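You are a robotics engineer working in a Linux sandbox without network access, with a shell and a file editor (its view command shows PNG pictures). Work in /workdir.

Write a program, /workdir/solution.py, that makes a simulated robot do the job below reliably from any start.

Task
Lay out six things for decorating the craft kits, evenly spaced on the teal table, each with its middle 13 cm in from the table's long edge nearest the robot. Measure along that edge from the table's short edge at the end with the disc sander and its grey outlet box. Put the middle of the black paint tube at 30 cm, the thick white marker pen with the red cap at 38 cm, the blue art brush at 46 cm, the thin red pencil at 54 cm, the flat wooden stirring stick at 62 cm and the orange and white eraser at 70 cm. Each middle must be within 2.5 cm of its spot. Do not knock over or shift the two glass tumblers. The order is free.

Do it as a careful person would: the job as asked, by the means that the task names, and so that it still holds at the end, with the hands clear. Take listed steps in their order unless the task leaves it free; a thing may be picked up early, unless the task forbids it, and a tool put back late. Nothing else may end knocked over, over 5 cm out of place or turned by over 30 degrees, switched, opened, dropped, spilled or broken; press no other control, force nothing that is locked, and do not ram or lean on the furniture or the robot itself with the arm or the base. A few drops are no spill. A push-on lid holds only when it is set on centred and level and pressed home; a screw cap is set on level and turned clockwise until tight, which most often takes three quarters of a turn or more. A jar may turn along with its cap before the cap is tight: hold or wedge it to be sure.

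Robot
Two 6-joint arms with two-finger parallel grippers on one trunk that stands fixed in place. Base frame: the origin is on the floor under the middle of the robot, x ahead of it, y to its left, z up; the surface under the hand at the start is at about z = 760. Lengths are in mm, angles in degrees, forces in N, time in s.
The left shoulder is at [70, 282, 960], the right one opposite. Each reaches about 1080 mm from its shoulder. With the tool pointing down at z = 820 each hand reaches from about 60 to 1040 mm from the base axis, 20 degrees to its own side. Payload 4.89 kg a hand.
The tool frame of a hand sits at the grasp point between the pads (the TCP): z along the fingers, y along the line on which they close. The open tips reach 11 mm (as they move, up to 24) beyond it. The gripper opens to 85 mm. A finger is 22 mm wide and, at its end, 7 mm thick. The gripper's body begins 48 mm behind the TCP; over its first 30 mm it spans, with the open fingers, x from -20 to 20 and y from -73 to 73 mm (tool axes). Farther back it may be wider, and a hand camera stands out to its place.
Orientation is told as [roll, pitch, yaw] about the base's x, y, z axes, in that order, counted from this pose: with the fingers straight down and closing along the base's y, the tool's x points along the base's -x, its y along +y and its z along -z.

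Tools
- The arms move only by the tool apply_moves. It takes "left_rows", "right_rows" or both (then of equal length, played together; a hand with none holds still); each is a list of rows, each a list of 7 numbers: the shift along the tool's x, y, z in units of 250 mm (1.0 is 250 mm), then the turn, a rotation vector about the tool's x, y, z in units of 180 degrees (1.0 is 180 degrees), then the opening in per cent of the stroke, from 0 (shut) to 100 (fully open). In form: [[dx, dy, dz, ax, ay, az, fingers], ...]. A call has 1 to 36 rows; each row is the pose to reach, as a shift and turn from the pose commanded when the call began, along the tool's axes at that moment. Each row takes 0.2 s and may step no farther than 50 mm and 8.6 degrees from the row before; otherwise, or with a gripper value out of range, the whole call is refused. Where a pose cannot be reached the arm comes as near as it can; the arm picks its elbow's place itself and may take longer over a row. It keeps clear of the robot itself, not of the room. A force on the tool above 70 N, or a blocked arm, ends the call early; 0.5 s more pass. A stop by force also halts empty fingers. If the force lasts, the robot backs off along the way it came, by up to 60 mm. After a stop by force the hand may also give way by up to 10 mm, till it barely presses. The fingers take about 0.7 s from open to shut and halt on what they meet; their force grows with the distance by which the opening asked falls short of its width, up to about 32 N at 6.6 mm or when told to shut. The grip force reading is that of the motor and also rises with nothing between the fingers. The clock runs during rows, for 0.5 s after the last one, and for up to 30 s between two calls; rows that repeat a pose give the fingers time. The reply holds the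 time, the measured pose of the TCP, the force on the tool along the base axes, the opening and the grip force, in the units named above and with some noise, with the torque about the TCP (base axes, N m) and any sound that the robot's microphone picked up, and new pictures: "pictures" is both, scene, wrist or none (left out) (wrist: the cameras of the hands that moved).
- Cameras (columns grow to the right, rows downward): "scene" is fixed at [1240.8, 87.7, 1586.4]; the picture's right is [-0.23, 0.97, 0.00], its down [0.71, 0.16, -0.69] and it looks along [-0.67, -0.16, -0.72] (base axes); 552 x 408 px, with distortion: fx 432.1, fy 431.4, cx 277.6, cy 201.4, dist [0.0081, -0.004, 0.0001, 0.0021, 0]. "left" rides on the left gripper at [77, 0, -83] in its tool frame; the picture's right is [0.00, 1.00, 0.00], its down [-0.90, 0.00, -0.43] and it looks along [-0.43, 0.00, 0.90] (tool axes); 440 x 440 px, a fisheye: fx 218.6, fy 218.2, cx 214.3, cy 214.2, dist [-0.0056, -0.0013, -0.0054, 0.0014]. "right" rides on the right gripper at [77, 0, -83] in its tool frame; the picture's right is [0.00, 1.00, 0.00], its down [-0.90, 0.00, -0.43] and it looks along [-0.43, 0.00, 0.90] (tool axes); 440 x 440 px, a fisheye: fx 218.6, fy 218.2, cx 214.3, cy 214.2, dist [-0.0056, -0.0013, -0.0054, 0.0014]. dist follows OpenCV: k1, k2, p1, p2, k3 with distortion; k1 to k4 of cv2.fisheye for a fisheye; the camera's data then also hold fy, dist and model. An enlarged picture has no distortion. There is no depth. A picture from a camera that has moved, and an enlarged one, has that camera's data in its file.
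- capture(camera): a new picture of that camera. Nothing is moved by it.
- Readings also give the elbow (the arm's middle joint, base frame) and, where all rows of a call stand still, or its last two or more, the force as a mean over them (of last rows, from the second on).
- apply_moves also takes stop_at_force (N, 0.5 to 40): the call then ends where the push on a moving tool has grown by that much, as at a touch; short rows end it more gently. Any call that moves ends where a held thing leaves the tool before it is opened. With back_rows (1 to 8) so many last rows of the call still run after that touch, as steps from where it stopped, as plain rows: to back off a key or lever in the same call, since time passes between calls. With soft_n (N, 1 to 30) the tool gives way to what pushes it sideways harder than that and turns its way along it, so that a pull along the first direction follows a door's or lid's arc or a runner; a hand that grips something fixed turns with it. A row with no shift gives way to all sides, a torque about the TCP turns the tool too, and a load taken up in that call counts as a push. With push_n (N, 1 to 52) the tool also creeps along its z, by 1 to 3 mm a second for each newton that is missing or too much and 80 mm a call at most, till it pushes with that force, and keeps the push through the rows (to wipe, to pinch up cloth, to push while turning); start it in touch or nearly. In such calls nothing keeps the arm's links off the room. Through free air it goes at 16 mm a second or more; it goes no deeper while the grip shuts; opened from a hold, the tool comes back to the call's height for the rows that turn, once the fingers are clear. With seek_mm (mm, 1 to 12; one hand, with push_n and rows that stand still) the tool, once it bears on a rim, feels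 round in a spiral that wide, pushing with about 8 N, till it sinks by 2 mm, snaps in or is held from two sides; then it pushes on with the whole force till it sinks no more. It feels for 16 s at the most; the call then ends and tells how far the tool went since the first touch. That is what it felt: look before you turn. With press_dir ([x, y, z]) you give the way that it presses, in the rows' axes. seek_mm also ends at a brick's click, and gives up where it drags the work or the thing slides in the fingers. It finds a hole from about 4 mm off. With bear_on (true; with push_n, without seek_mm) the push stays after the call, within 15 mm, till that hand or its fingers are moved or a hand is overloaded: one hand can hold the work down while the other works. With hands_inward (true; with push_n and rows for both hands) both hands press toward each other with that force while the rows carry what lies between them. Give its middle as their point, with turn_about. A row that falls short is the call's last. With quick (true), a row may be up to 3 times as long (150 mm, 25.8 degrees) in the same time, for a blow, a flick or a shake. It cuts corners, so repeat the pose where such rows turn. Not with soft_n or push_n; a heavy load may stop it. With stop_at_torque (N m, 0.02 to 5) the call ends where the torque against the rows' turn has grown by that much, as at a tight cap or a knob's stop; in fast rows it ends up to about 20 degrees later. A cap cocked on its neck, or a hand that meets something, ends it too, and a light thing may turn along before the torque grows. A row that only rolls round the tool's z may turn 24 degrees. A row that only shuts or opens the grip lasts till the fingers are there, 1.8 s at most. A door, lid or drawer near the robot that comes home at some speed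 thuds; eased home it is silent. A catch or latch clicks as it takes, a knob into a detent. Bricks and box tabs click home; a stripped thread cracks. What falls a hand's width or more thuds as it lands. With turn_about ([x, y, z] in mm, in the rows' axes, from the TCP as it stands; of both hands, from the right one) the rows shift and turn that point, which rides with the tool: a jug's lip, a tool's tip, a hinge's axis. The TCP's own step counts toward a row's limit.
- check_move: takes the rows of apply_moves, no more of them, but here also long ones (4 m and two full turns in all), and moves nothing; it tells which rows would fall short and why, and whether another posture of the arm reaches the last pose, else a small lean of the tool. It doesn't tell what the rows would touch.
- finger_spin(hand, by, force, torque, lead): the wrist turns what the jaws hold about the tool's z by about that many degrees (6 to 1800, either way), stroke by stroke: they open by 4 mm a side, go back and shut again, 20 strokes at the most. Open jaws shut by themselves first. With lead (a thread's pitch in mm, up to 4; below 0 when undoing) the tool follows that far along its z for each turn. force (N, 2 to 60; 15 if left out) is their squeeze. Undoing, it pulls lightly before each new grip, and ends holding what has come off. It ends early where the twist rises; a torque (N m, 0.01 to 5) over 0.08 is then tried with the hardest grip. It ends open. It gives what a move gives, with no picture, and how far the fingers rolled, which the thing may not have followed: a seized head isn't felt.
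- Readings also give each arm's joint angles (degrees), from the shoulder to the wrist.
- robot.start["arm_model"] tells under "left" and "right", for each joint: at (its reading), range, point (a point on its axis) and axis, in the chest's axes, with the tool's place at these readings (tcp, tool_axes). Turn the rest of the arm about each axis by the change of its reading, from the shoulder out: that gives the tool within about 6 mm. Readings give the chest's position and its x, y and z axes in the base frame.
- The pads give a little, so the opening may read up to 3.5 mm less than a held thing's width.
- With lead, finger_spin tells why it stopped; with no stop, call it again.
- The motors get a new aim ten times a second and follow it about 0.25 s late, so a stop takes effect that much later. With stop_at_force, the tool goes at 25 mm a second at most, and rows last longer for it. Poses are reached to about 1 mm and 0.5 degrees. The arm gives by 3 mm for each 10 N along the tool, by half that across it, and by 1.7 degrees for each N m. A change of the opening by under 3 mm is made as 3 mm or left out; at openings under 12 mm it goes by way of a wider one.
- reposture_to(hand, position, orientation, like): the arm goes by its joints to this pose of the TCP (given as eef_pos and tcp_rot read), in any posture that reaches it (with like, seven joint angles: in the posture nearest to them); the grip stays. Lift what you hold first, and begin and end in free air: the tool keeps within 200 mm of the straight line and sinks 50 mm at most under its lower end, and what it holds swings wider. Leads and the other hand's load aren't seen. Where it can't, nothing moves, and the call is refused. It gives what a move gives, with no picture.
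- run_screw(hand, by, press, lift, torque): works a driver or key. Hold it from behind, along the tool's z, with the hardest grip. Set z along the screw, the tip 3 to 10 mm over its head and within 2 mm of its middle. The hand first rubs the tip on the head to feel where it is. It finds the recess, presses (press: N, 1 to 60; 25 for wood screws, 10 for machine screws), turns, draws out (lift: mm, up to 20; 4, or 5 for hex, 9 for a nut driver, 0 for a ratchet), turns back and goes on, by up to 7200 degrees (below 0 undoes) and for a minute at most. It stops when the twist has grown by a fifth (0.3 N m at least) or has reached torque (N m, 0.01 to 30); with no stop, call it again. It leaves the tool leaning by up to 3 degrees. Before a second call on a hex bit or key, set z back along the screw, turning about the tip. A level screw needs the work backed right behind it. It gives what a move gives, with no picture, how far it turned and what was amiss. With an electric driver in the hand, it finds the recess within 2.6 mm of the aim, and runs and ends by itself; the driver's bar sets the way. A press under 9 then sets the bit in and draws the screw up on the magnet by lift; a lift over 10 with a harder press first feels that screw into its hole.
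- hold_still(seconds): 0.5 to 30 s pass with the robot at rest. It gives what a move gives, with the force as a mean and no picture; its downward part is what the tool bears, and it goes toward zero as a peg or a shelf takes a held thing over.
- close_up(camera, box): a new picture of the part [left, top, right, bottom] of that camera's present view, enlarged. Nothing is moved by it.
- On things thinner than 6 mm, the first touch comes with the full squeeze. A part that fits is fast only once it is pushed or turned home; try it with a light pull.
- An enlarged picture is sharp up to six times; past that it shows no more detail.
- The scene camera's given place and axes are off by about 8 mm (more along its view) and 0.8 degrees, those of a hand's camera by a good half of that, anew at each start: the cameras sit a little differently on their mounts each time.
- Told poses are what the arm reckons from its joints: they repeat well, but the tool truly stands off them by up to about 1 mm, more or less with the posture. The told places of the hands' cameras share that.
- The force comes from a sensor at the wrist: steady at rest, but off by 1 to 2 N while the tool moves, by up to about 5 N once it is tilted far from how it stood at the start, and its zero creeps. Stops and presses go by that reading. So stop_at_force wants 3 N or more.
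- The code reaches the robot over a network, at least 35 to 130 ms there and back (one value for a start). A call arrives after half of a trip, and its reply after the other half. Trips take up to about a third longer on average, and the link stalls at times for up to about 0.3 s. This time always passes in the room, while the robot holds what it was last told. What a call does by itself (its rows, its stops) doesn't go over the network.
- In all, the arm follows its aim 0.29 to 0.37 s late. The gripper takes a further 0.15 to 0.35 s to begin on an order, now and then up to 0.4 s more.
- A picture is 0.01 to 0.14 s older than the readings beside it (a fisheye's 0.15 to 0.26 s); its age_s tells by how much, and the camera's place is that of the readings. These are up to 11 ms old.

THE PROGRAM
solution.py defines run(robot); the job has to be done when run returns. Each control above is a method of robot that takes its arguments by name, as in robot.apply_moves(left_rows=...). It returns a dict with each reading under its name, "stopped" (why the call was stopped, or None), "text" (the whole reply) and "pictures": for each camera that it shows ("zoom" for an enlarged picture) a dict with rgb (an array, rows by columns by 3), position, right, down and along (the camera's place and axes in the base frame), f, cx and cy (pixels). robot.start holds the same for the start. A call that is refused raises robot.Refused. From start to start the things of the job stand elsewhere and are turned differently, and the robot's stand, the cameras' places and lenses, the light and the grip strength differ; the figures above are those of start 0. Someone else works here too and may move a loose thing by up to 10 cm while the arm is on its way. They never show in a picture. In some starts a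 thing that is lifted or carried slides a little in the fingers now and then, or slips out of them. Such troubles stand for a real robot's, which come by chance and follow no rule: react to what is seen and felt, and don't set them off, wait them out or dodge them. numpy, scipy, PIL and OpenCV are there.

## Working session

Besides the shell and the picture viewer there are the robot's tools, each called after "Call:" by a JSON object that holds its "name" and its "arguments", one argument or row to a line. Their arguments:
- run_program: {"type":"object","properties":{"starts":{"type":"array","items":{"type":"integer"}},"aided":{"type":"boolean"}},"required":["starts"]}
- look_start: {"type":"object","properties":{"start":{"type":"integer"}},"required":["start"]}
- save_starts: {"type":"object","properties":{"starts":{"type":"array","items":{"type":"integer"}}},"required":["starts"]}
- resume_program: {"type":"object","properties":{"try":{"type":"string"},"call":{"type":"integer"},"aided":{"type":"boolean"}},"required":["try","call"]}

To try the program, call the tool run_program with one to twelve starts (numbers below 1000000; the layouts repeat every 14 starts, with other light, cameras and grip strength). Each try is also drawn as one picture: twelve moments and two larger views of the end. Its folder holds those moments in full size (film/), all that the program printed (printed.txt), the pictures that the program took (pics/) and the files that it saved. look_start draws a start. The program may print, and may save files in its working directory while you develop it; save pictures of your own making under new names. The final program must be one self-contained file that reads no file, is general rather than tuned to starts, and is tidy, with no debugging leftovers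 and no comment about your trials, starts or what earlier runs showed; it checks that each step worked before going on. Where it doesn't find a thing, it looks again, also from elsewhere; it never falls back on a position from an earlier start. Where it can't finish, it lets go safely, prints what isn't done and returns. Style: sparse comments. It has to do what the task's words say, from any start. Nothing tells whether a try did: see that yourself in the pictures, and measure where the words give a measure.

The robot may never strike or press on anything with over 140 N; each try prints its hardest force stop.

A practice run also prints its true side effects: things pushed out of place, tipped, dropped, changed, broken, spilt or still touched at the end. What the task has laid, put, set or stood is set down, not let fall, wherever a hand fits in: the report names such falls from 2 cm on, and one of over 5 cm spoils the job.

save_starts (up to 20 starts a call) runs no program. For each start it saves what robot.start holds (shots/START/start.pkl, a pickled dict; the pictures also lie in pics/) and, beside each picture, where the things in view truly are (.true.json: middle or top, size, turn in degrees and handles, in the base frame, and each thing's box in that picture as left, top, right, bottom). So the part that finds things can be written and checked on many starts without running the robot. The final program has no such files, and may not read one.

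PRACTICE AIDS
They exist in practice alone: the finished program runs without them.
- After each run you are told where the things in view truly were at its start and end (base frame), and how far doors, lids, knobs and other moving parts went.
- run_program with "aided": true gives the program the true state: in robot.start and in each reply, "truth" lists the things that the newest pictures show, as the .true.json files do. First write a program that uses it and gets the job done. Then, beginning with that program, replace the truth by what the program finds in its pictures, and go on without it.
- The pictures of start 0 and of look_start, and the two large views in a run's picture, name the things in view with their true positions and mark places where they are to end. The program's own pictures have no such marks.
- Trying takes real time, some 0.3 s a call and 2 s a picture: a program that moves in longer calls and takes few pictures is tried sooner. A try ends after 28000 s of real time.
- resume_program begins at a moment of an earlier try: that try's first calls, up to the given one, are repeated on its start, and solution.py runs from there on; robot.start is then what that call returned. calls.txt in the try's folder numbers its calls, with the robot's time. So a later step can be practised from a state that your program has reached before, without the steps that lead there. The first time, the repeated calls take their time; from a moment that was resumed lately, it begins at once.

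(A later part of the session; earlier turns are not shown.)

View /workdir/v/w1.png

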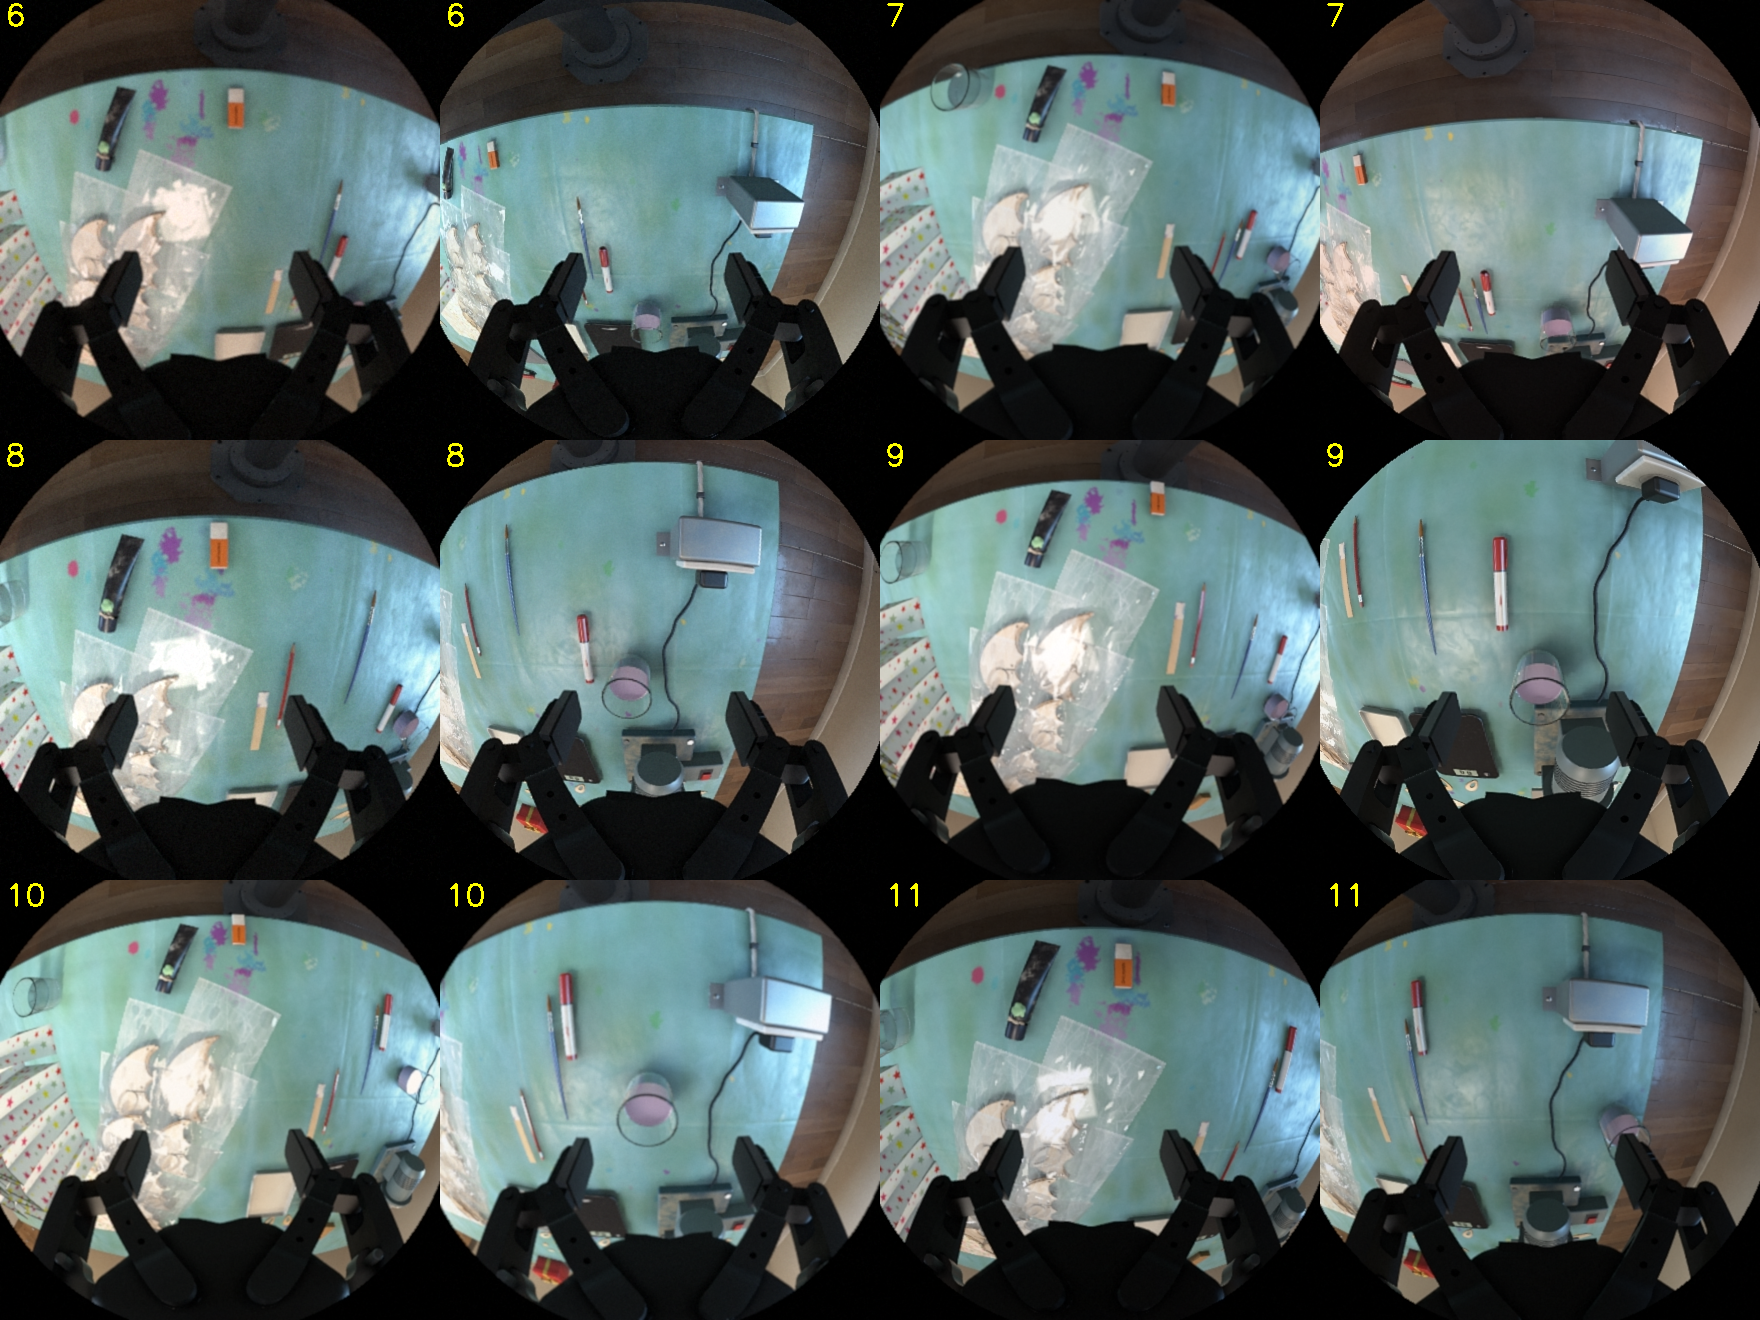

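Call:
{"name": "look_start", "arguments": {
  "start": 10
}}

```text
clock: 0.0
left_eef_pos: [632.2, 255.3, 999.6]
left_tcp_rot: [0.0, 0.0, 0.1]
left_contact_force: [0.0, 0.0, 0.0]
left_wrist_torque: [0.0, 0.0, 0.0]
left_finger_gap: 85.3
left_gripper_force: 0.0
left_joint angles: [3.1, 15.0, 0.0, 94.2, 109.2, 90.0, 3.1]
left_elbow: [168.9, 407.1, 1370.9]
right_eef_pos: [638.7, -270.1, 1077.1]
right_tcp_rot: [0.0, 0.0, 0.0]
right_contact_force: [0.0, 0.0, 0.0]
right_wrist_torque: [0.0, 0.0, 0.0]
right_finger_gap: 85.3
right_gripper_force: 0.0
right_joint angles: [1.6, 12.9, 0.0, 85.2, 98.1, 90.0, 1.6]
right_elbow: [153.9, -410.1, 1374.0]
chest position: [0.0, 0.0, 960.0]
chest axes: [[1.0, 0.0, 0.0], [0.0, 1.0, 0.0], [0.0, 0.0, 1.0]]
pictures: runs/002_start10/pics/000_scene.png, runs/002_start10/pics/000_right.png, runs/002_start10/pics/000_left.png
```

View /workdir/runs/002_start10/pics/000_left.png

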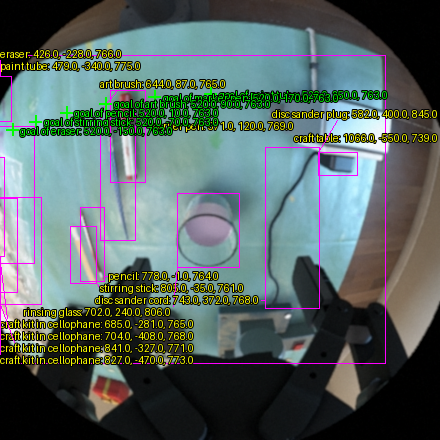

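View /workdir/runs/002_start10/pics/000_right.png

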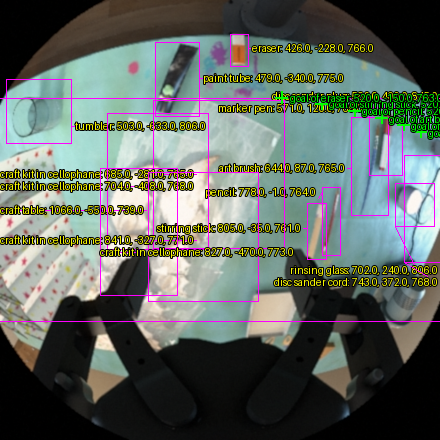

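```bash
cd /workdir; cat > solution.py <<'E'
import numpy as np, pickle, time
from scipy.spatial.transform import Rotation as Rot
R0=np.diag([-1.,1,-1])
def rot(rpy): return Rot.from_euler('xyz',rpy,degrees=True).as_matrix()@R0
class Arm:
    def __init__(s,robot,side):
        s.r=robot; s.side=side; s.upd(robot.start); s.g=100
    def upd(s,d):
        s.d=d; s.p=np.array(d[s.side+'_eef_pos']); s.R=rot(d[s.side+'_tcp_rot'])
    def go(s,p,rpy=None,g=None,step=40,**kw):
        R=s.R if rpy is None else rot(rpy)
        if g is not None: s.g=g
        d=s.R.T@(np.array(p)-s.p); w=Rot.from_matrix(s.R.T@R).as_rotvec(degrees=True)
        n=int(max(1,np.ceil(np.linalg.norm(d)/step),np.ceil(np.linalg.norm(w)/8)))
        rows=[[*(d*k/n/250),*(w*k/n/180),s.g] for k in range(1,n+1)]
        r=s.r.apply_moves(**{s.side+'_rows':rows},**kw); s.upd(r)
        print('go',np.round(p,1),rpy,g,'->',r[s.side+'_eef_pos'],r[s.side+'_tcp_rot'],r[s.side+'_finger_gap'],r[s.side+'_contact_force'],r['stopped'],r['clock'])
        return r
def run(robot):
    L=Arm(robot,'left'); R=Arm(robot,'right'); out={}
    print(robot.start.keys())
    r=L.go([560,200,1000],[0,0,0],pictures='wrist'); print(r['text']); print(r.keys())
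    r=robot.capture(camera='left'); print(r.keys(), r['text']); out['cap']=r
    r=robot.close_up(camera='left',box=[110,60,330,280]); print(r['text']); out['z1']=r
    print({k:{a:(b if a!='rgb' else b.shape) for a,b in v.items()} for k,v in r['pictures'].items()})
    r=robot.close_up(camera='left',box=[60,30,380,350]); out['z2']=r
    print({k:{a:(b if a!='rgb' else b.shape) for a,b in v.items()} for k,v in r['pictures'].items()})
    r=robot.close_up(camera='scene',box=[276,0,552,204]); out['z3']=r
    print({k:{a:(b if a!='rgb' else b.shape) for a,b in v.items()} for k,v in r['pictures'].items()})
    print(robot.check_move(left_rows=[[-2,0,0,0,0,0,100]]))
    L.go([470,240,800],[0,0,0])
    for g in (100,70,50,35,20,0):
        L.go([470,240,795],[0,0,0],g=g)
        L.go([470,240,795],[0,0,0],g=g)
        r=L.go([470,240,765],[0,0,0],step=2,stop_at_force=4); print(r['text'])
        r=robot.hold_still(seconds=0.5); print('still',r['left_eef_pos'],r['left_contact_force'],r['left_finger_gap'],r['left_gripper_force'])
        L.go([470,240,795],[0,0,0])
        out['g%d'%g]=robot.capture(camera='left')
        r=robot.close_up(camera='scene',box=[350,120,500,260]); out['s%d'%g]=r
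    L.go([470,240,1000],[0,0,0],g=100)
    pickle.dump(out,open('out.pkl','wb'))
E
```

```text
(no output)
```

Call:
{"name": "run_program", "arguments": {
  "starts": [0],
  "aided": true
}}

```text
start 0: the program ran to its end; ended at 44 s after 50 calls; force stops 0; side effects: none; picture: runs/003_start0/film.png
truly, at the start (base frame, mm): paint tube middle [429.0, -290.0, 775.0], turned 160.0 degrees; craft table middle [1016.0, -500.0, 739.0], turned 90.0 degrees; marker pen middle [645.0, 202.0, 769.0], turned -180.0 degrees; art brush middle [537.0, 89.0, 765.0], turned 180.0 degrees; pencil middle [586.0, -25.0, 764.0], turned 180.0 degrees; stirring stick middle [772.0, -57.0, 761.0], turned 180.0 degrees; eraser middle [375.0, -129.0, 766.0], turned -180.0 degrees; tumbler middle [470.0, -610.0, 806.0], turned -113.0 degrees; rinsing glass middle [771.0, 333.0, 806.0], turned 64.0 degrees; disc sander plug middle [532.0, 450.0, 845.0], turned 90.0 degrees; craft kit in cellophane middle [635.0, -231.0, 765.0], turned 66.0 degrees; disc sander cord middle [693.0, 422.0, 768.0]; craft kit in cellophane middle [654.0, -358.0, 768.0], turned 68.0 degrees; craft kit in cellophane middle [791.0, -277.0, 771.0], turned 66.0 degrees
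truly, at the end (base frame, mm): paint tube middle [429.0, -290.0, 775.0], turned 160.0 degrees; craft table middle [1016.0, -500.0, 739.0], turned 90.0 degrees; marker pen middle [645.0, 202.0, 769.0], turned -180.0 degrees; art brush middle [537.0, 89.0, 765.0], turned 180.0 degrees; pencil middle [586.0, -25.0, 764.0], turned 180.0 degrees; stirring stick middle [772.0, -57.0, 761.0], turned 180.0 degrees; eraser middle [375.0, -129.0, 766.0], turned -180.0 degrees; tumbler middle [470.0, -610.0, 806.0], turned -113.0 degrees; rinsing glass middle [771.0, 333.0, 806.0], turned 64.0 degrees; disc sander plug middle [532.0, 450.0, 845.0], turned 90.0 degrees; craft kit in cellophane middle [635.0, -231.0, 765.0], turned 66.0 degrees; craft kit in cellophane middle [654.0, -358.0, 768.0], turned 68.0 degrees; disc sander cord middle [693.0, 422.0, 768.0]; craft kit in cellophane middle [791.0, -277.0, 771.0], turned 66.0 degrees
[6.3, 17.7, 0.0, 132.1, 149.7, 90.0, 6.3]
left_elbow: [188.0, 398.9, 1365.1]
right_eef_pos: [530.6, -180.6, 1017.5]
right_tcp_rot: [0.0, 0.0, 0.0]
right_contact_force: [0.1, 0.0, -0.4]
right_wrist_torque: [0.01, 0.03, 0.01]
right_finger_gap: 85.2
right_gripper_force: 0.2
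right_joint angles: [12.2, 5.2, 0.0, 103.2, 108.4, 90.0, 12.2]
right_elbow: [96.0, -405.0, 1382.9]
left joints allow a turn about the tool's z of: [180.0, -160.0]
chest position: [0.1, 0.0, 960.1]
chest axes: [[1.0, 0.0, 0.0], [0.0, 1.0, 0.0], [0.0, 0.0, 1.0]]
stopped in row 8 (left hand): the force on the tool changed by as much as was asked; the commanded pose now lies on the row's line, as far along as the tool got
still [469.3, 239.9, 784.1] [0.3, -0.1, 0.6] 17.2 0.2
go [470 240 795] [0, 0, 0] None -> [470.2, 240.2, 795.2] [0.0, 0.0, 0.0] 17.2 [0.1, -0.6, -0.6] None 36.1
go [470 240 795] [0, 0, 0] 0 -> [470.2, 240.2, 795.2] [0.0, 0.0, 0.0] 0.0 [0.4, -0.4, -0.1] None 37.4
go [470 240 795] [0, 0, 0] 0 -> [470.3, 239.3, 794.2] [0.0, 0.0, 0.0] 0.0 [-0.1, -0.6, 0.0] None 38.2
go [470 240 765] [0, 0, 0] None -> [469.6, 239.6, 783.8] [0.0, 0.0, 0.0] 0.0 [-0.3, 0.0, 1.0] stopped in row 8 (left hand): the force on the tool changed by as much as was asked; the commanded pose now lies on the row's line, as far along as the tool got 40.2
clock: 40.2
left_eef_pos: [469.6, 239.6, 783.8]
left_tcp_rot: [0.0, 0.0, 0.0]
left_contact_force: [-0.3, 0.0, 1.0]
left_wrist_torque: [0.01, -0.04, 0.01]
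left_finger_gap: 0.0
left_gripper_force: 23.8
left_joint angles: [6.3, 17.8, 0.0, 132.0, 149.8, 90.0, 6.3]
left_elbow: [188.1, 399.0, 1365.0]
right_eef_pos: [530.6, -180.6, 1017.5]
right_tcp_rot: [0.0, 0.0, 0.0]
right_contact_force: [0.3, 0.4, -0.3]
right_wrist_torque: [-0.06, 0.06, 0.0]
right_finger_gap: 85.2
right_gripper_force: 0.0
right_joint angles: [12.2, 5.2, 0.0, 103.2, 108.4, 90.0, 12.2]
right_elbow: [96.0, -405.0, 1382.9]
left joints allow a turn about the tool's z of: [180.0, -160.0]
chest position: [0.1, 0.0, 960.1]
chest axes: [[1.0, 0.0, 0.0], [0.0, 1.0, 0.0], [0.0, 0.0, 1.0]]
stopped in row 8 (left hand): the force on the tool changed by as much as was asked; the commanded pose now lies on the row's line, as far along as the tool got
still [469.6, 239.5, 783.8] [-0.3, -0.3, 0.2] 0.0 23.0
go [470 240 795] [0, 0, 0] None -> [470.5, 240.0, 794.8] [0.0, 0.0, 0.0] 0.0 [0.4, -0.1, -0.3] None 42.1
go [ 470  240 1000] [0, 0, 0] 100 -> [469.8, 240.0, 1000.7] [0.1, 0.1, 0.0] 85.2 [-0.2, 0.5, -0.7] None 44.1
```

```bash
cd /workdir; ls runs/003_start0 runs/003_start0/pics; grep -v -E '^(right_|left_(wrist|joint|elbow)|chest|left joints)' runs/003_start0/printed.txt | cut -c1-600 | head -120; head -20 runs/003_start0/calls.txt
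```

```text
runs/003_start0:
calls.txt
film
film.png
out.pkl
pics
printed.txt
solution.py

runs/003_start0/pics:
000_left.json
000_left.png
000_right.json
000_right.png
000_scene.json
000_scene.png
001_left.json
001_left.png
002_left.json
002_left.png
003_zoom.json
003_zoom.png
004_zoom.json
004_zoom.png
005_zoom.json
005_zoom.png
015_left.json
015_left.png
016_zoom.json
016_zoom.png
023_left.json
023_left.png
024_zoom.json
024_zoom.png
031_left.json
031_left.png
032_zoom.json
032_zoom.png
039_left.json
039_left.png
040_zoom.json
040_zoom.png
047_left.json
047_left.png
048_zoom.json
048_zoom.png
055_left.json
055_left.png
056_zoom.json
056_zoom.png
dict_keys(['stopped', 'text', 'clock', 'left_eef_pos', 'left_tcp_rot', 'left_contact_force', 'left_wrist_torque', 'left_finger_gap', 'left_gripper_force', 'left_joint angles', 'left_elbow', 'right_eef_pos', 'right_tcp_rot', 'right_contact_force', 'right_wrist_torque', 'right_finger_gap', 'right_gripper_force', 'right_joint angles', 'right_elbow', 'chest position', 'chest axes', 'truth', 'pictures', 'arm_model'])
go [ 560  200 1000] [0, 0, 0] None -> [559.8, 199.3, 1000.2] [0.1, -0.1, 0.0] 85.2 [-0.1, 0.1, 0.2] None 1.6
clock: 1.6
left_eef_pos: [559.8, 199.3, 1000.2]
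left_tcp_rot: [0.1, -0.1, 0.0]
left_contact_force: [-0.1, 0.1, 0.2]
left_finger_gap: 85.2
left_gripper_force: 0.0
dict_keys(['stopped', 'text', 'clock', 'left_eef_pos', 'left_tcp_rot', 'left_contact_force', 'left_wrist_torque', 'left_finger_gap', 'left_gripper_force', 'left_joint angles', 'left_elbow', 'right_eef_pos', 'right_tcp_rot', 'right_contact_force', 'right_wrist_torque', 'right_finger_gap', 'right_gripper_force', 'right_joint angles', 'right_elbow', "left joints allow a turn about the tool's z of", 'chest position', 'chest axes', 'truth', 'pictures'])
dict_keys(['stopped', 'text', 'taken', 'truth', 'pictures']) taken
1.45 times; it has an f, cx and cy of its own
{'zoom': {'position': array([ 482.7,  199.6, 1082.7]), 'right': array([3.0e-04, 1.0e+00, 1.6e-03]), 'down': array([ 0.9025, -0.0011,  0.4306]), 'along': array([ 0.4306,  0.0013, -0.9025]), 'f': 317.3, 'cx': 205.3, 'cy': 321.5, 'age_s': 0.205, 'rgb': (440, 440, 3)}}
{'zoom': {'position': array([ 482.7,  199.6, 1082.6]), 'right': array([4.0e-04, 1.0e+00, 1.3e-03]), 'down': array([ 0.9026, -0.001 ,  0.4304]), 'along': array([ 0.4304,  0.001 , -0.9026]), 'f': 127.0, 'cx': 167.5, 'cy': 272.2, 'age_s': 0.178, 'rgb': (440, 440, 3)}}
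{'zoom': {'position': array([1240.8,   87.7, 1586.4]), 'right': array([-0.2258,  0.9742,  0.    ]), 'down': array([ 0.7055,  0.1635, -0.6896]), 'along': array([-0.6718, -0.1557, -0.7242]), 'f': 869.2, 'cx': 3.5, 'cy': 405.3, 'age_s': 0.069, 'rgb': (411, 552, 3)}}
{'stopped': None, 'text': 'left hand would fall short: row 1 (row 1: joint 3 at its end (1 is at the shoulder); short by 150.0 mm and 0.0 degrees; no clear posture reaches the last pose from here)', 'left hand would fall short': 'row 1 (row 1: joint 3 at its end (1 is at the shoulder); short by 150.0 mm and 0.0 degrees; no clear posture reaches the last pose from here)', 'truth': [{'name': 'paint tube', 'centre': [429.0, -290.0, 775.0], 'size': [139.0, 37.0, 32.0], 'yaw': 160.0, 'tilt': 1, 'foot_top_z': [758.0, 793.0]}, {'name': 'craft table', 'centre': [1016.0, -500.0, 739.0], 'size': [2200.0
go [470 240 800] [0, 0, 0] None -> [470.8, 239.9, 799.8] [-0.1, -0.1, 0.0] 85.2 [0.1, -0.2, 0.4] None 3.7
go [470 240 795] [0, 0, 0] 100 -> [469.6, 239.9, 795.3] [0.0, 0.0, 0.0] 85.2 [-0.3, -0.4, 0.3] None 4.5
go [470 240 795] [0, 0, 0] 100 -> [469.5, 239.9, 795.1] [0.0, 0.0, 0.0] 85.2 [-0.2, -0.2, 0.3] None 5.4
go [470 240 765] [0, 0, 0] None -> [469.6, 240.4, 770.8] [0.0, 0.0, 0.0] 85.2 [0.3, -0.2, 0.6] stopped in row 15 (left hand): the force on the tool changed by as much as was asked; the commanded pose now lies on the row's line, as far along as the tool got 8.8
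clock: 8.8
left_eef_pos: [469.6, 240.4, 770.8]
left_tcp_rot: [0.0, 0.0, 0.0]
left_contact_force: [0.3, -0.2, 0.6]
left_finger_gap: 85.2
left_gripper_force: 0.1
stopped in row 15 (left hand): the force on the tool changed by as much as was asked; the commanded pose now lies on the row's line, as far along as the tool got
still [469.6, 240.4, 770.8] [0.4, -0.5, 0.7] 85.2 0.3
go [470 240 795] [0, 0, 0] None -> [470.2, 240.0, 794.8] [0.0, 0.0, 0.0] 85.2 [0.1, -0.1, -0.3] None 10.7
go [470 240 795] [0, 0, 0] 70 -> [470.1, 239.9, 794.9] [0.0, 0.0, 0.0] 59.2 [0.0, 0.3, 0.2] None 12.0
go [470 240 795] [0, 0, 0] 70 -> [470.1, 239.9, 794.9] [0.0, 0.0, 0.0] 59.2 [0.0, -0.3, 0.2] None 12.8
go [470 240 765] [0, 0, 0] None -> [470.6, 240.1, 778.9] [0.0, 0.0, 0.0] 59.2 [0.1, -0.2, 0.6] stopped in row 10 (left hand): the force on the tool changed by as much as was asked; the commanded pose now lies on the row's line, as far along as the tool got 15.4
clock: 15.4
left_eef_pos: [470.6, 240.1, 778.9]
left_tcp_rot: [0.0, 0.0, 0.0]
left_contact_force: [0.1, -0.2, 0.6]
left_finger_gap: 59.2
left_gripper_force: 0.1
stopped in row 10 (left hand): the force on the tool changed by as much as was asked; the commanded pose now lies on the row's line, as far along as the tool got
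still [470.5, 240.0, 778.9] [0.0, -0.4, 0.9] 59.2 0.1
go [470 240 795] [0, 0, 0] None -> [469.2, 239.9, 794.7] [0.0, 0.0, 0.0] 59.2 [0.0, -0.6, -0.1] None 17.2
go [470 240 795] [0, 0, 0] 50 -> [470.3, 240.1, 795.8] [0.0, 0.0, 0.0] 42.4 [-0.2, -0.4, -0.2] None 18.9
go [470 240 795] [0, 0, 0] 50 -> [470.2, 240.0, 794.8] [0.0, 0.0, 0.0] 42.4 [-0.2, -0.1, -0.1] None 19.8
go [470 240 765] [0, 0, 0] None -> [469.5, 239.8, 782.1] [0.0, 0.0, 0.0] 42.4 [0.4, -0.4, 0.7] stopped in row 8 (left hand): the force on the tool changed by as much as was asked; the commanded pose now lies on the row's line, as far along as the tool got 21.9
clock: 21.9
left_eef_pos: [469.5, 239.8, 782.1]
left_tcp_rot: [0.0, 0.0, 0.0]
left_contact_force: [0.4, -0.4, 0.7]
left_finger_gap: 42.4
left_gripper_force: 0.1
stopped in row 8 (left hand): the force on the tool changed by as much as was asked; the commanded pose now lies on the row's line, as far along as the tool got
still [469.5, 239.9, 782.1] [-0.2, -0.1, 0.7] 42.4 0.0
go [470 240 795] [0, 0, 0] None -> [470.6, 240.1, 794.8] [0.0, 0.0, 0.0] 42.4 [-0.1, -0.3, -0.4] None 23.8
go [470 240 795] [0, 0, 0] 35 -> [469.7, 239.9, 795.2] [0.0, 0.0, 0.0] 29.2 [0.2, -0.1, 0.0] None 25.1
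go [470 240 795] [0, 0, 0] 35 -> [469.8, 239.9, 795.1] [0.0, 0.0, 0.0] 29.2 [0.3, -0.4, -0.2] None 25.9
go [470 240 765] [0, 0, 0] None -> [470.1, 240.0, 783.6] [0.0, 0.0, 0.0] 29.2 [-0.2, -0.6, 0.8] stopped in row 8 (left hand): the force on the tool changed by as much as was asked; the commanded pose now lies on the row's line, as far along as the tool got 28.1
clock: 28.1
left_eef_pos: [470.1, 240.0, 783.6]
left_tcp_rot: [0.0, 0.0, 0.0]
left_contact_force: [-0.2, -0.6, 0.8]
left_finger_gap: 29.2
left_gripper_force: 0.0
stopped in row 8 (left hand): the force on the tool changed by as much as was asked; the commanded pose now lies on the row's line, as far along as the tool got
still [470.1, 240.0, 783.6] [-0.2, -0.4, 0.8] 29.2 0.1
go [470 240 795] [0, 0, 0] None -> [470.1, 240.3, 794.5] [0.0, 0.0, 0.0] 29.2 [0.0, -0.5, -0.2] None 30.0
go [470 240 795] [0, 0, 0] 20 -> [470.2, 240.2, 795.3] [0.0, 0.0, 0.0] 17.2 [0.2, -0.5, -0.3] None 31.3
go [470 240 795] [0, 0, 0] 20 -> [470.2, 240.2, 795.3] [0.0, 0.0, 0.0] 17.2 [0.3, 0.1, -0.6] None 32.1
go [470 240 765] [0, 0, 0] None -> [469.3, 239.9, 784.1] [0.0, 0.0, 0.0] 17.2 [0.3, -0.1, 1.0] stopped in row 8 (left hand): the force on the tool changed by as much as was asked; the commanded pose now lies on the row's line, as far along as the tool got 34.2
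clock: 34.2
left_eef_pos: [469.3, 239.9, 784.1]
left_tcp_rot: [0.0, 0.0, 0.0]
left_contact_force: [0.3, -0.1, 1.0]
left_finger_gap: 17.2
left_gripper_force: 0.1
stopped in row 8 (left hand): the force on the tool changed by as much as was asked; the commanded pose now lies on the row's line, as far along as the tool got
still [469.3, 239.9, 784.1] [0.3, -0.1, 0.6] 17.2 0.2
go [470 240 795] [0, 0, 0] None -> [470.2, 240.2, 795.2] [0.0, 0.0, 0.0] 17.2 [0.1, -0.6, -0.6] None 36.1
go [470 240 795] [0, 0, 0] 0 -> [470.2, 240.2, 795.2] [0.0, 0.0, 0.0] 0.0 [0.4, -0.4, -0.1] None 37.4
go [470 240 795] [0, 0, 0] 0 -> [470.3, 239.3, 794.2] [0.0, 0.0, 0.0] 0.0 [-0.1, -0.6, 0.0] None 38.2
go [470 240 765] [0, 0, 0] None -> [469.6, 239.6, 783.8] [0.0, 0.0, 0.0] 0.0 [-0.3, 0.0, 1.0] stopped in row 8 (left hand): the force on the tool changed by as much as was asked; the commanded pose now lies on the row's line, as far along as the tool got 40.2
clock: 40.2
left_eef_pos: [469.6, 239.6, 783.8]
left_tcp_rot: [0.0, 0.0, 0.0]
left_contact_force: [-0.3, 0.0, 1.0]
left_finger_gap: 0.0
left_gripper_force: 23.8
stopped in row 8 (left hand): the force on the tool changed by as much as was asked; the commanded pose now lies on the row's line, as far along as the tool got
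still [469.6, 239.5, 783.8] [-0.3, -0.3, 0.2] 0.0 23.0
go [470 240 795] [0, 0, 0] None -> [470.5, 240.0, 794.8] [0.0, 0.0, 0.0] 0.0 [0.4, -0.1, -0.3] None 42.1
go [ 470  240 1000] [0, 0, 0] 100 -> [469.8, 240.0, 1000.7] [0.1, 0.1, 0.0] 85.2 [-0.2, 0.5, -0.7] None 44.1
1 1.6 s apply_moves
2 1.7 s capture
3 1.8 s close_up
4 1.8 s close_up
5 1.8 s close_up
6 1.9 s check_move
7 3.7 s apply_moves
8 4.5 s apply_moves
9 5.4 s apply_moves
10 8.8 s apply_moves
11 9.8 s hold_still
12 10.7 s apply_moves
13 10.7 s capture
14 10.8 s close_up
15 12.0 s apply_moves
16 12.8 s apply_moves
17 15.4 s apply_moves
18 16.4 s hold_still
19 17.2 s apply_moves
20 17.3 s capture
```

View /workdir/runs/003_start0/film.png

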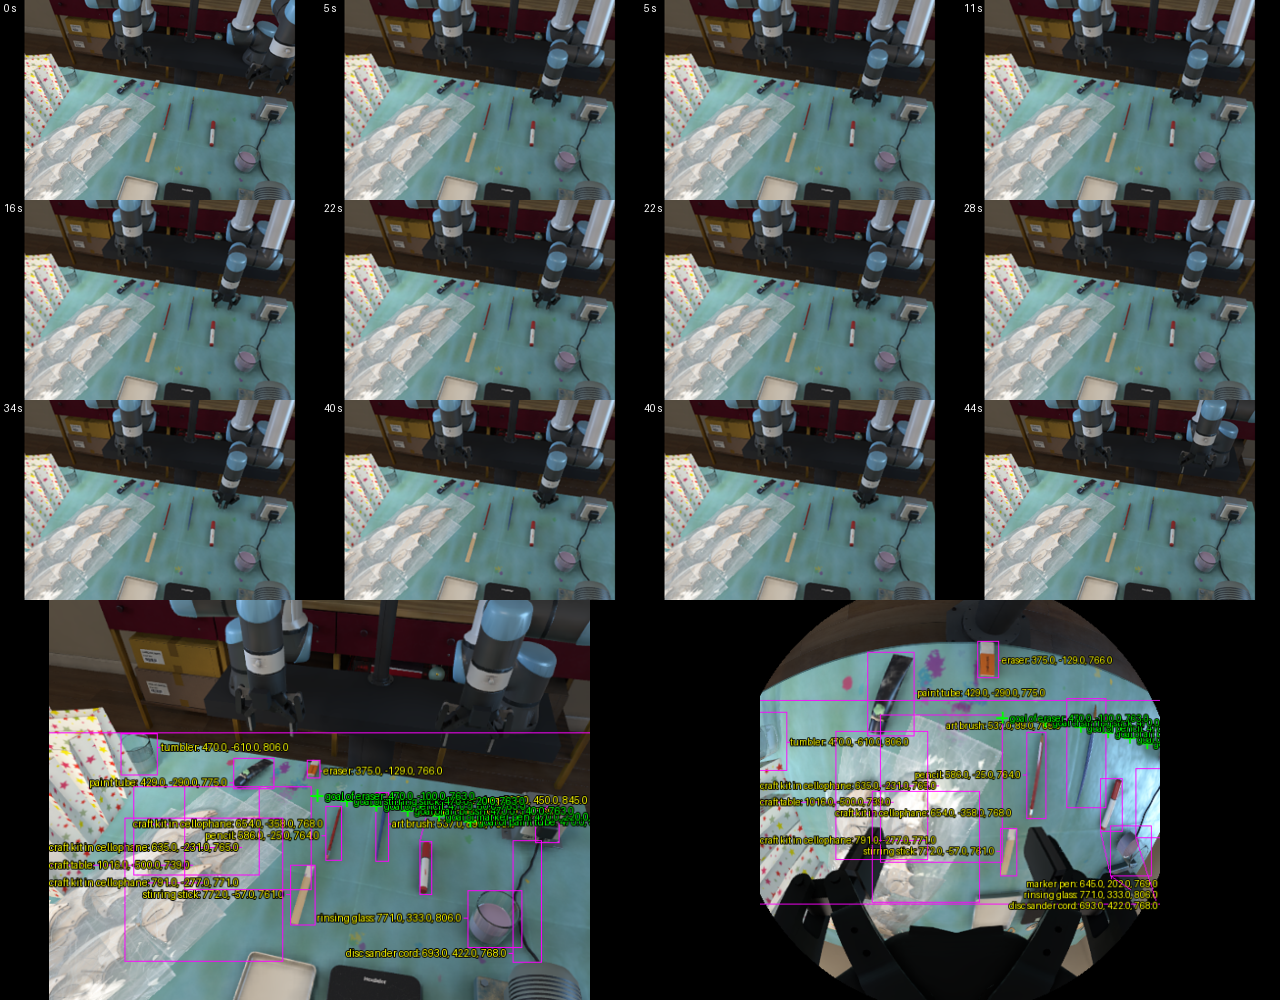

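```bash
cd /workdir; cat > m.py <<'E'
import sys,numpy as np,cv2
from PIL import Image
def mont(ims,out,cols=3,scale=1):
    ims=[np.array(Image.open(i).convert('RGB')) if isinstance(i,str) else i for i in ims]
    if scale!=1: ims=[cv2.resize(i,None,fx=scale,fy=scale,interpolation=cv2.INTER_CUBIC) for i in ims]
    h=max(i.shape[0] for i in ims); w=max(i.shape[1] for i in ims)
    M=np.zeros((h*((len(ims)+cols-1)//cols),w*cols,3),np.uint8)
    for k,i in enumerate(ims):
        if i.ndim==2: i=np.dstack([i]*3)
        M[k//cols*h:k//cols*h+i.shape[0],k%cols*w:k%cols*w+i.shape[1]]=i
    Image.fromarray(M).save(out)
if __name__=='__main__': mont(sys.argv[3:],sys.argv[1],int(sys.argv[2]))
E
P=runs/003_start0/pics; python3 m.py v/a.png 3 $P/002_left.png $P/003_zoom.png $P/004_zoom.png $P/005_zoom.png $P/015_left.png $P/016_zoom.png $P/039_left.png $P/040_zoom.png $P/055_left.png; ls -la runs/003_start0/film
```

```text
total 3160
drwxr-xr-x 2 agent agent   4096 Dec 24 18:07 .
drwxr-xr-x 4 agent agent   4096 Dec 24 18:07 ..
-rw-r--r-- 1 agent agent 281895 Jan  1  1970 00_0s.png
-rw-r--r-- 1 agent agent 265577 Jan  1  1970 01_5s.png
-rw-r--r-- 1 agent agent 265577 Jan  1  1970 02_5s.png
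-rw-r--r-- 1 agent agent 265547 Jan  1  1970 03_11s.png
-rw-r--r-- 1 agent agent 265783 Jan  1  1970 04_16s.png
-rw-r--r-- 1 agent agent 265772 Jan  1  1970 05_22s.png
-rw-r--r-- 1 agent agent 265772 Jan  1  1970 06_22s.png
-rw-r--r-- 1 agent agent 265797 Jan  1  1970 07_28s.png
-rw-r--r-- 1 agent agent 265704 Jan  1  1970 08_34s.png
-rw-r--r-- 1 agent agent 265529 Jan  1  1970 09_40s.png
-rw-r--r-- 1 agent agent 265529 Jan  1  1970 10_40s.png
-rw-r--r-- 1 agent agent 280103 Jan  1  1970 11_44s.png
```

View /workdir/v/a.png

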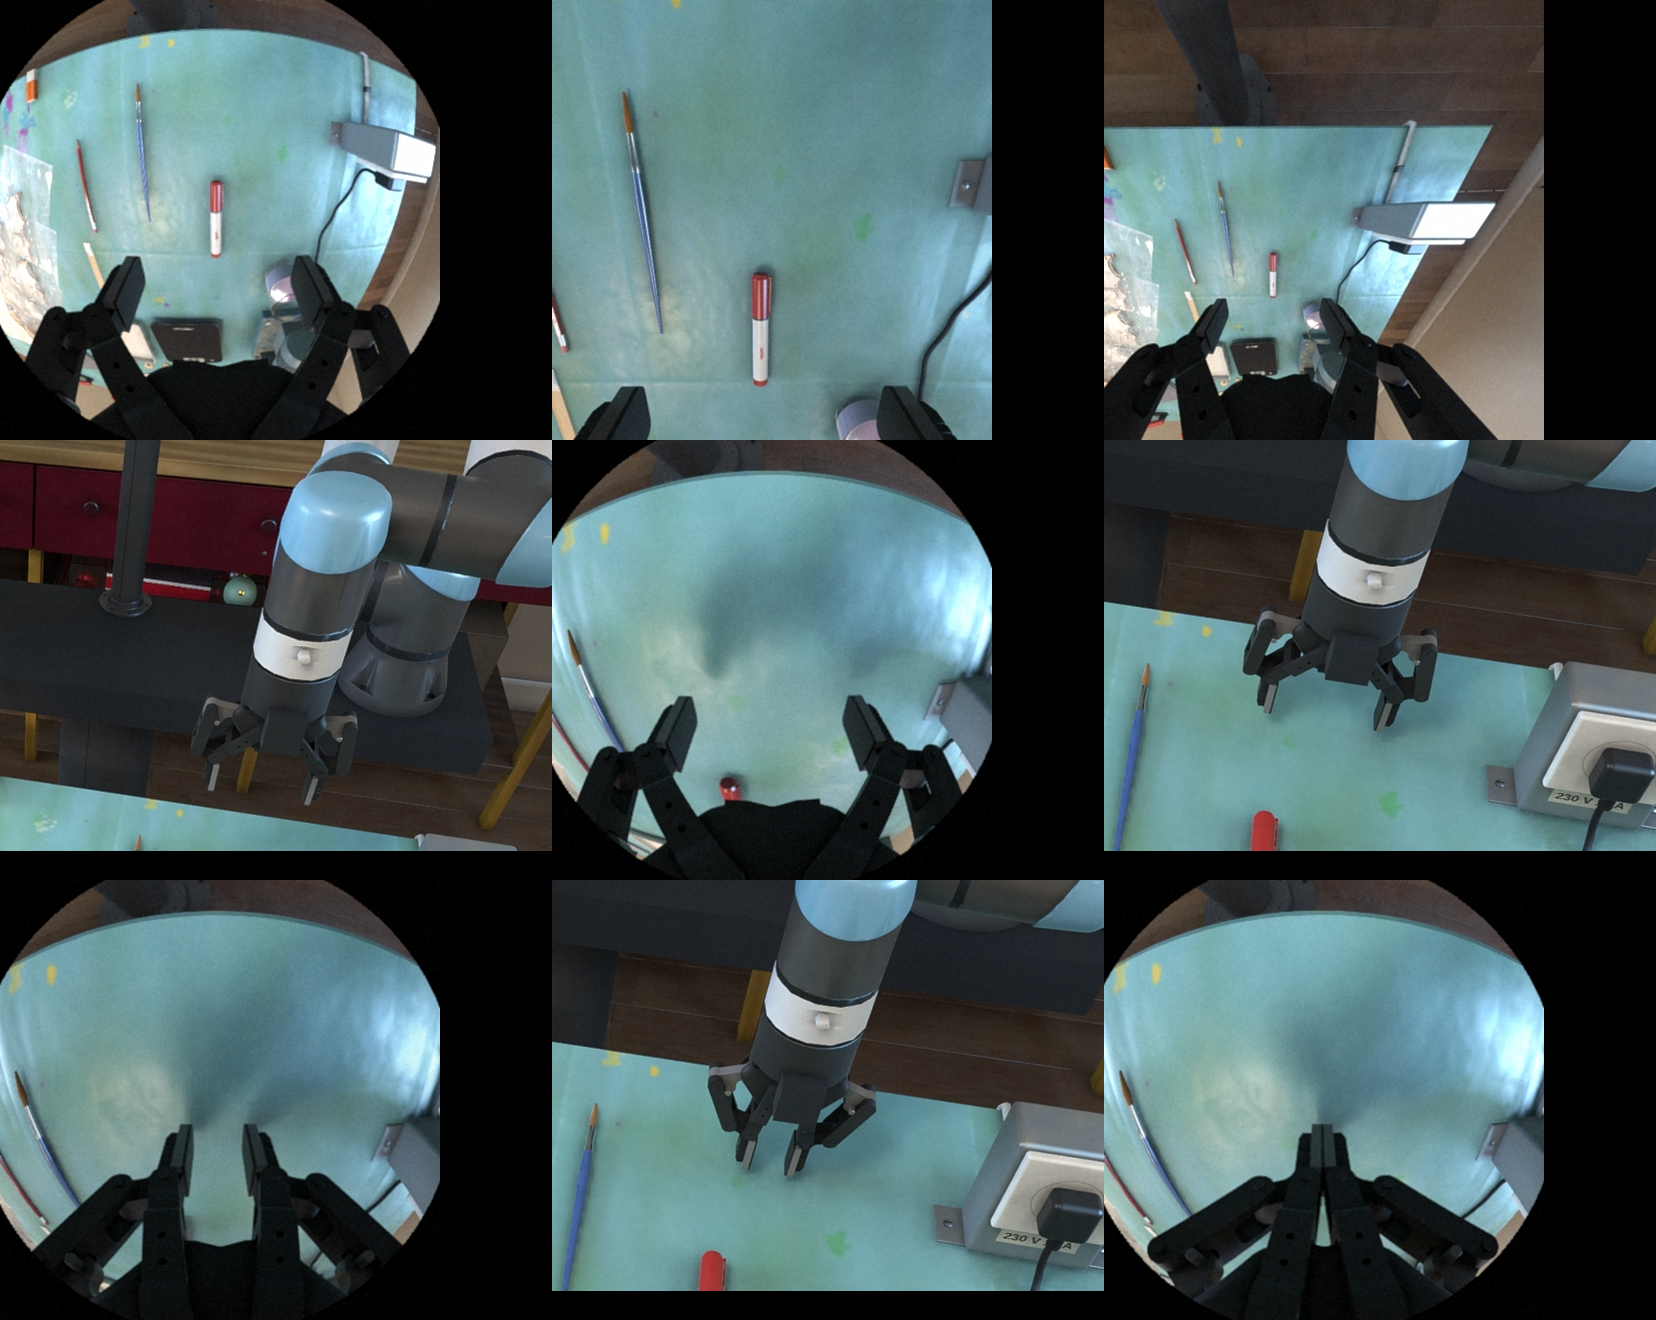

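```bash
cd /workdir; df -h . | tail -1; cat > solution.py <<'E'
import numpy as np, pickle, time, cv2
from scipy.spatial.transform import Rotation as Rot
R0=np.diag([-1.,1,-1])
def rot(rpy): return Rot.from_euler('xyz',rpy,degrees=True).as_matrix()@R0
DATA=[]; TR={}
def note(r,tag):
    for t in r.get('truth',[]):
        n=t['name']
        if 'kit' in n or 'cord' in n: continue
        if n in TR and n!=HELD[0] and np.linalg.norm(np.array(t['centre'])-TR[n]['centre'])>2.5:
            print('   MOVED',n,TR[n]['centre'],TR[n]['yaw'],'->',t['centre'],t['yaw'],t['tilt'],'at',tag,r.get('clock'))
        TR[n]=t
HELD=[None]
def tip(g): return np.interp(g,[0,17,29,42,59,85],[23.8,24.1,23.6,22.1,18.9,10.8])
class Arm:
    def __init__(s,robot,side):
        s.r=robot; s.side=side; s.upd(robot.start); s.g=85; s.base=np.array([60,420 if side=='left' else -420])
    def upd(s,d):
        s.d=d; s.p=np.array(d[s.side+'_eef_pos']); s.R=rot(d[s.side+'_tcp_rot']); s.gap=d[s.side+'_finger_gap']
    def go(s,p,yaw=None,g=None,step=45,tag='',hold=0,**kw):
        R=s.R if yaw is None else rot([0,0,yaw])
        if g is not None: s.g=g
        d=s.R.T@(np.array(p)-s.p); w=Rot.from_matrix(s.R.T@R).as_rotvec(degrees=True)
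        n=int(max(1,np.ceil(np.linalg.norm(d)/step),np.ceil(np.linalg.norm(w)/8)))
        rows=[[*(d*k/n/250),*(w*k/n/180),s.g/.85] for k in range(1,n+1)]
        rows+=[rows[-1]]*hold
        r=s.r.apply_moves(**{s.side+'_rows':rows},**kw); s.upd(r); note(r,tag)
        if tag or r['stopped'] or np.linalg.norm(s.p-p)>3: print(s.side,tag,np.round(p,1),yaw,g,'->',r[s.side+'_eef_pos'],r[s.side+'_finger_gap'],r[s.side+'_gripper_force'],r[s.side+'_contact_force'],(r['stopped'] or '')[:150],r['clock'], [ (k,r[k]) for k in r if 'sound' in k or 'short' in k or 'hear' in k])
        return r
    def look(s,tag):
        r=s.r.capture(camera=s.side); note(r,tag); p=dict(r['pictures'][s.side])
        p['png']=cv2.imencode('.png',p.pop('rgb'))[1]
        DATA.append(dict(tag=tag,side=s.side,pic=p,truth=dict(TR),seen=[t['name'] for t in r['truth']],tcp=s.p,R=s.R,gap=s.gap))
TH={'paint tube':(300,37),'marker pen':(380,20),'art brush':(460,9),'pencil':(540,8),'stirring stick':(620,18),'eraser':(700,22)}
def run(robot):
    try: main(robot)
    finally: pickle.dump(DATA,open('data.pkl','wb'))
def main(robot):
    L=Arm(robot,'left'); R=Arm(robot,'right'); note(robot.start,'start')
    c=TR['craft table']['centre']; C=np.array([c[0]-676,c[1]+1100]); Z=760
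    P=lambda u,v,h:np.array([C[0]+u,C[1]-v,Z+h])
    park={L:[400,600,1080],R:[380,-560,1120]}
    for a in (L,R): a.go([a.p[0],a.p[1],1060],0)
    R.go(park[R],0)
    L.go(P(200,280,250),0,g=0,hold=4); L.look('shut'); L.go(L.p,0,g=85,hold=4)
    for u,v in ((200,200),(430,260),(430,520),(200,500)):
        L.go(P(u,v,240),0); L.look('survey')
    L.go(park[L],0)
    R.go(P(200,620,250),0,g=0,hold=4); R.look('shut'); R.go(R.p,0,g=85,hold=4)
    for u,v in ((400,740),(200,760),(170,1000)):
        R.go(P(u,v,260),0); R.look('survey')
    cur=R
    for n in ('paint tube','marker pen','art brush','pencil','stirring stick','eraser'):
      for attempt in range(4):
        v,w=TH[n]; goal=P(130,v,0); t=TR[n]; p=np.array(t['centre'])
        a=min((L,R),key=lambda a:max(np.linalg.norm(p[:2]-a.base),np.linalg.norm(goal[:2]-a.base)))
        if a is not cur: cur.go([*cur.p[:2],1060],0); cur.go(park[cur],0); cur=a
        for k in range(3):
            t=TR[n]; p=np.array(t['centre']); yaw=(t['yaw']+90)%180-90; ax=np.array([np.cos(np.radians(yaw)),np.sin(np.radians(yaw))])
            a.go([*p[:2],Z+200],yaw,g=85); 
            if k==0: a.look('high '+n)
            a.go([*p[:2],Z+115],yaw); a.look('hover '+n)
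            if np.linalg.norm(p-TR[n]['centre'])<2: break
        off=0; gl=np.array(TR['rinsing glass']['centre'][:2])
        def cl(o):
            d=gl-(p[:2]+o*ax); return np.hypot(max(abs(d@ax)-20,0),max(abs(d@[-ax[1],ax[0]])-66,0))-40
        off=max((0,15,-15,30,-30,45,-45),key=lambda o:min(cl(o),20)-abs(o)*.01); q=p[:2]+off*ax
        g=w+(10 if w<30 else 16)
        a.go([*q,Z+tip(g)+45],yaw,g=g,hold=2); a.look('low '+n)
        a.go([*q,Z+tip(g)-4],yaw,step=5,stop_at_force=4,tag='touch '+n)
        if a.p[2]-tip(g)-Z>2.5:
            a.go([*q,Z+200],yaw); a.look('missed'); continue
        HELD[0]=n
        a.go([*q,a.p[2]+(-.6 if 'stick' in n else 1+tip(w)-tip(g))],yaw,g=0 if w<30 else 18,hold=4,tag='grip'); zg=a.p[2]
        r=a.go([*q,zg+35],yaw,step=12,tag='lift'); a.look('held '+n); print('    held',TR[n]['centre'],TR[n]['yaw'],TR[n]['tilt'])
        e=goal[:2]+[off,0]
        way=[e]
        s=np.linspace(0,1,30)[:,None]*(e-q)+q
        if np.linalg.norm(s-gl,axis=1).min()<125 and 'tube' not in n: way=[[q[0],gl[1]-130],[gl[0]-100,gl[1]-130],e]
        for x in way:
            if not r['stopped']: r=a.go([*x,zg+35],0,step=30,tag='carry')
        a.look('carried '+n); print('    carried',TR[n]['centre'],TR[n]['yaw'],TR[n]['tilt'])
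        if not r['stopped']:
            a.go([*e,zg-4],0,step=4,stop_at_force=4,tag='set')
        a.go(a.p,None,g=a.gap+12 if a.gap>1 else 12,hold=3,tag='open'); HELD[0]=None
        a.go([*a.p[:2],Z+115],None,step=25); a.go(a.p,None,g=85,hold=3); a.look('after '+n)
        a.go([*a.p[:2],Z+200],0)
        err=np.array(TR[n]['centre'][:2])-goal[:2]; print('   RESULT',n,err,TR[n]['yaw'],TR[n]['tilt'],'off',off)
        if np.linalg.norm(err)<12: break
    R.go([*R.p[:2],1060],0); L.go([*L.p[:2],1060],0); R.go(park[R],0)
    for v in (340,500): L.go(P(170,v,190),0); L.look('final')
    L.go(park[L],0)
    R.go(P(170,660,190),0); R.look('final')
E
```

```text
/dev/vda        252G  1.5G   80G   2% /
```

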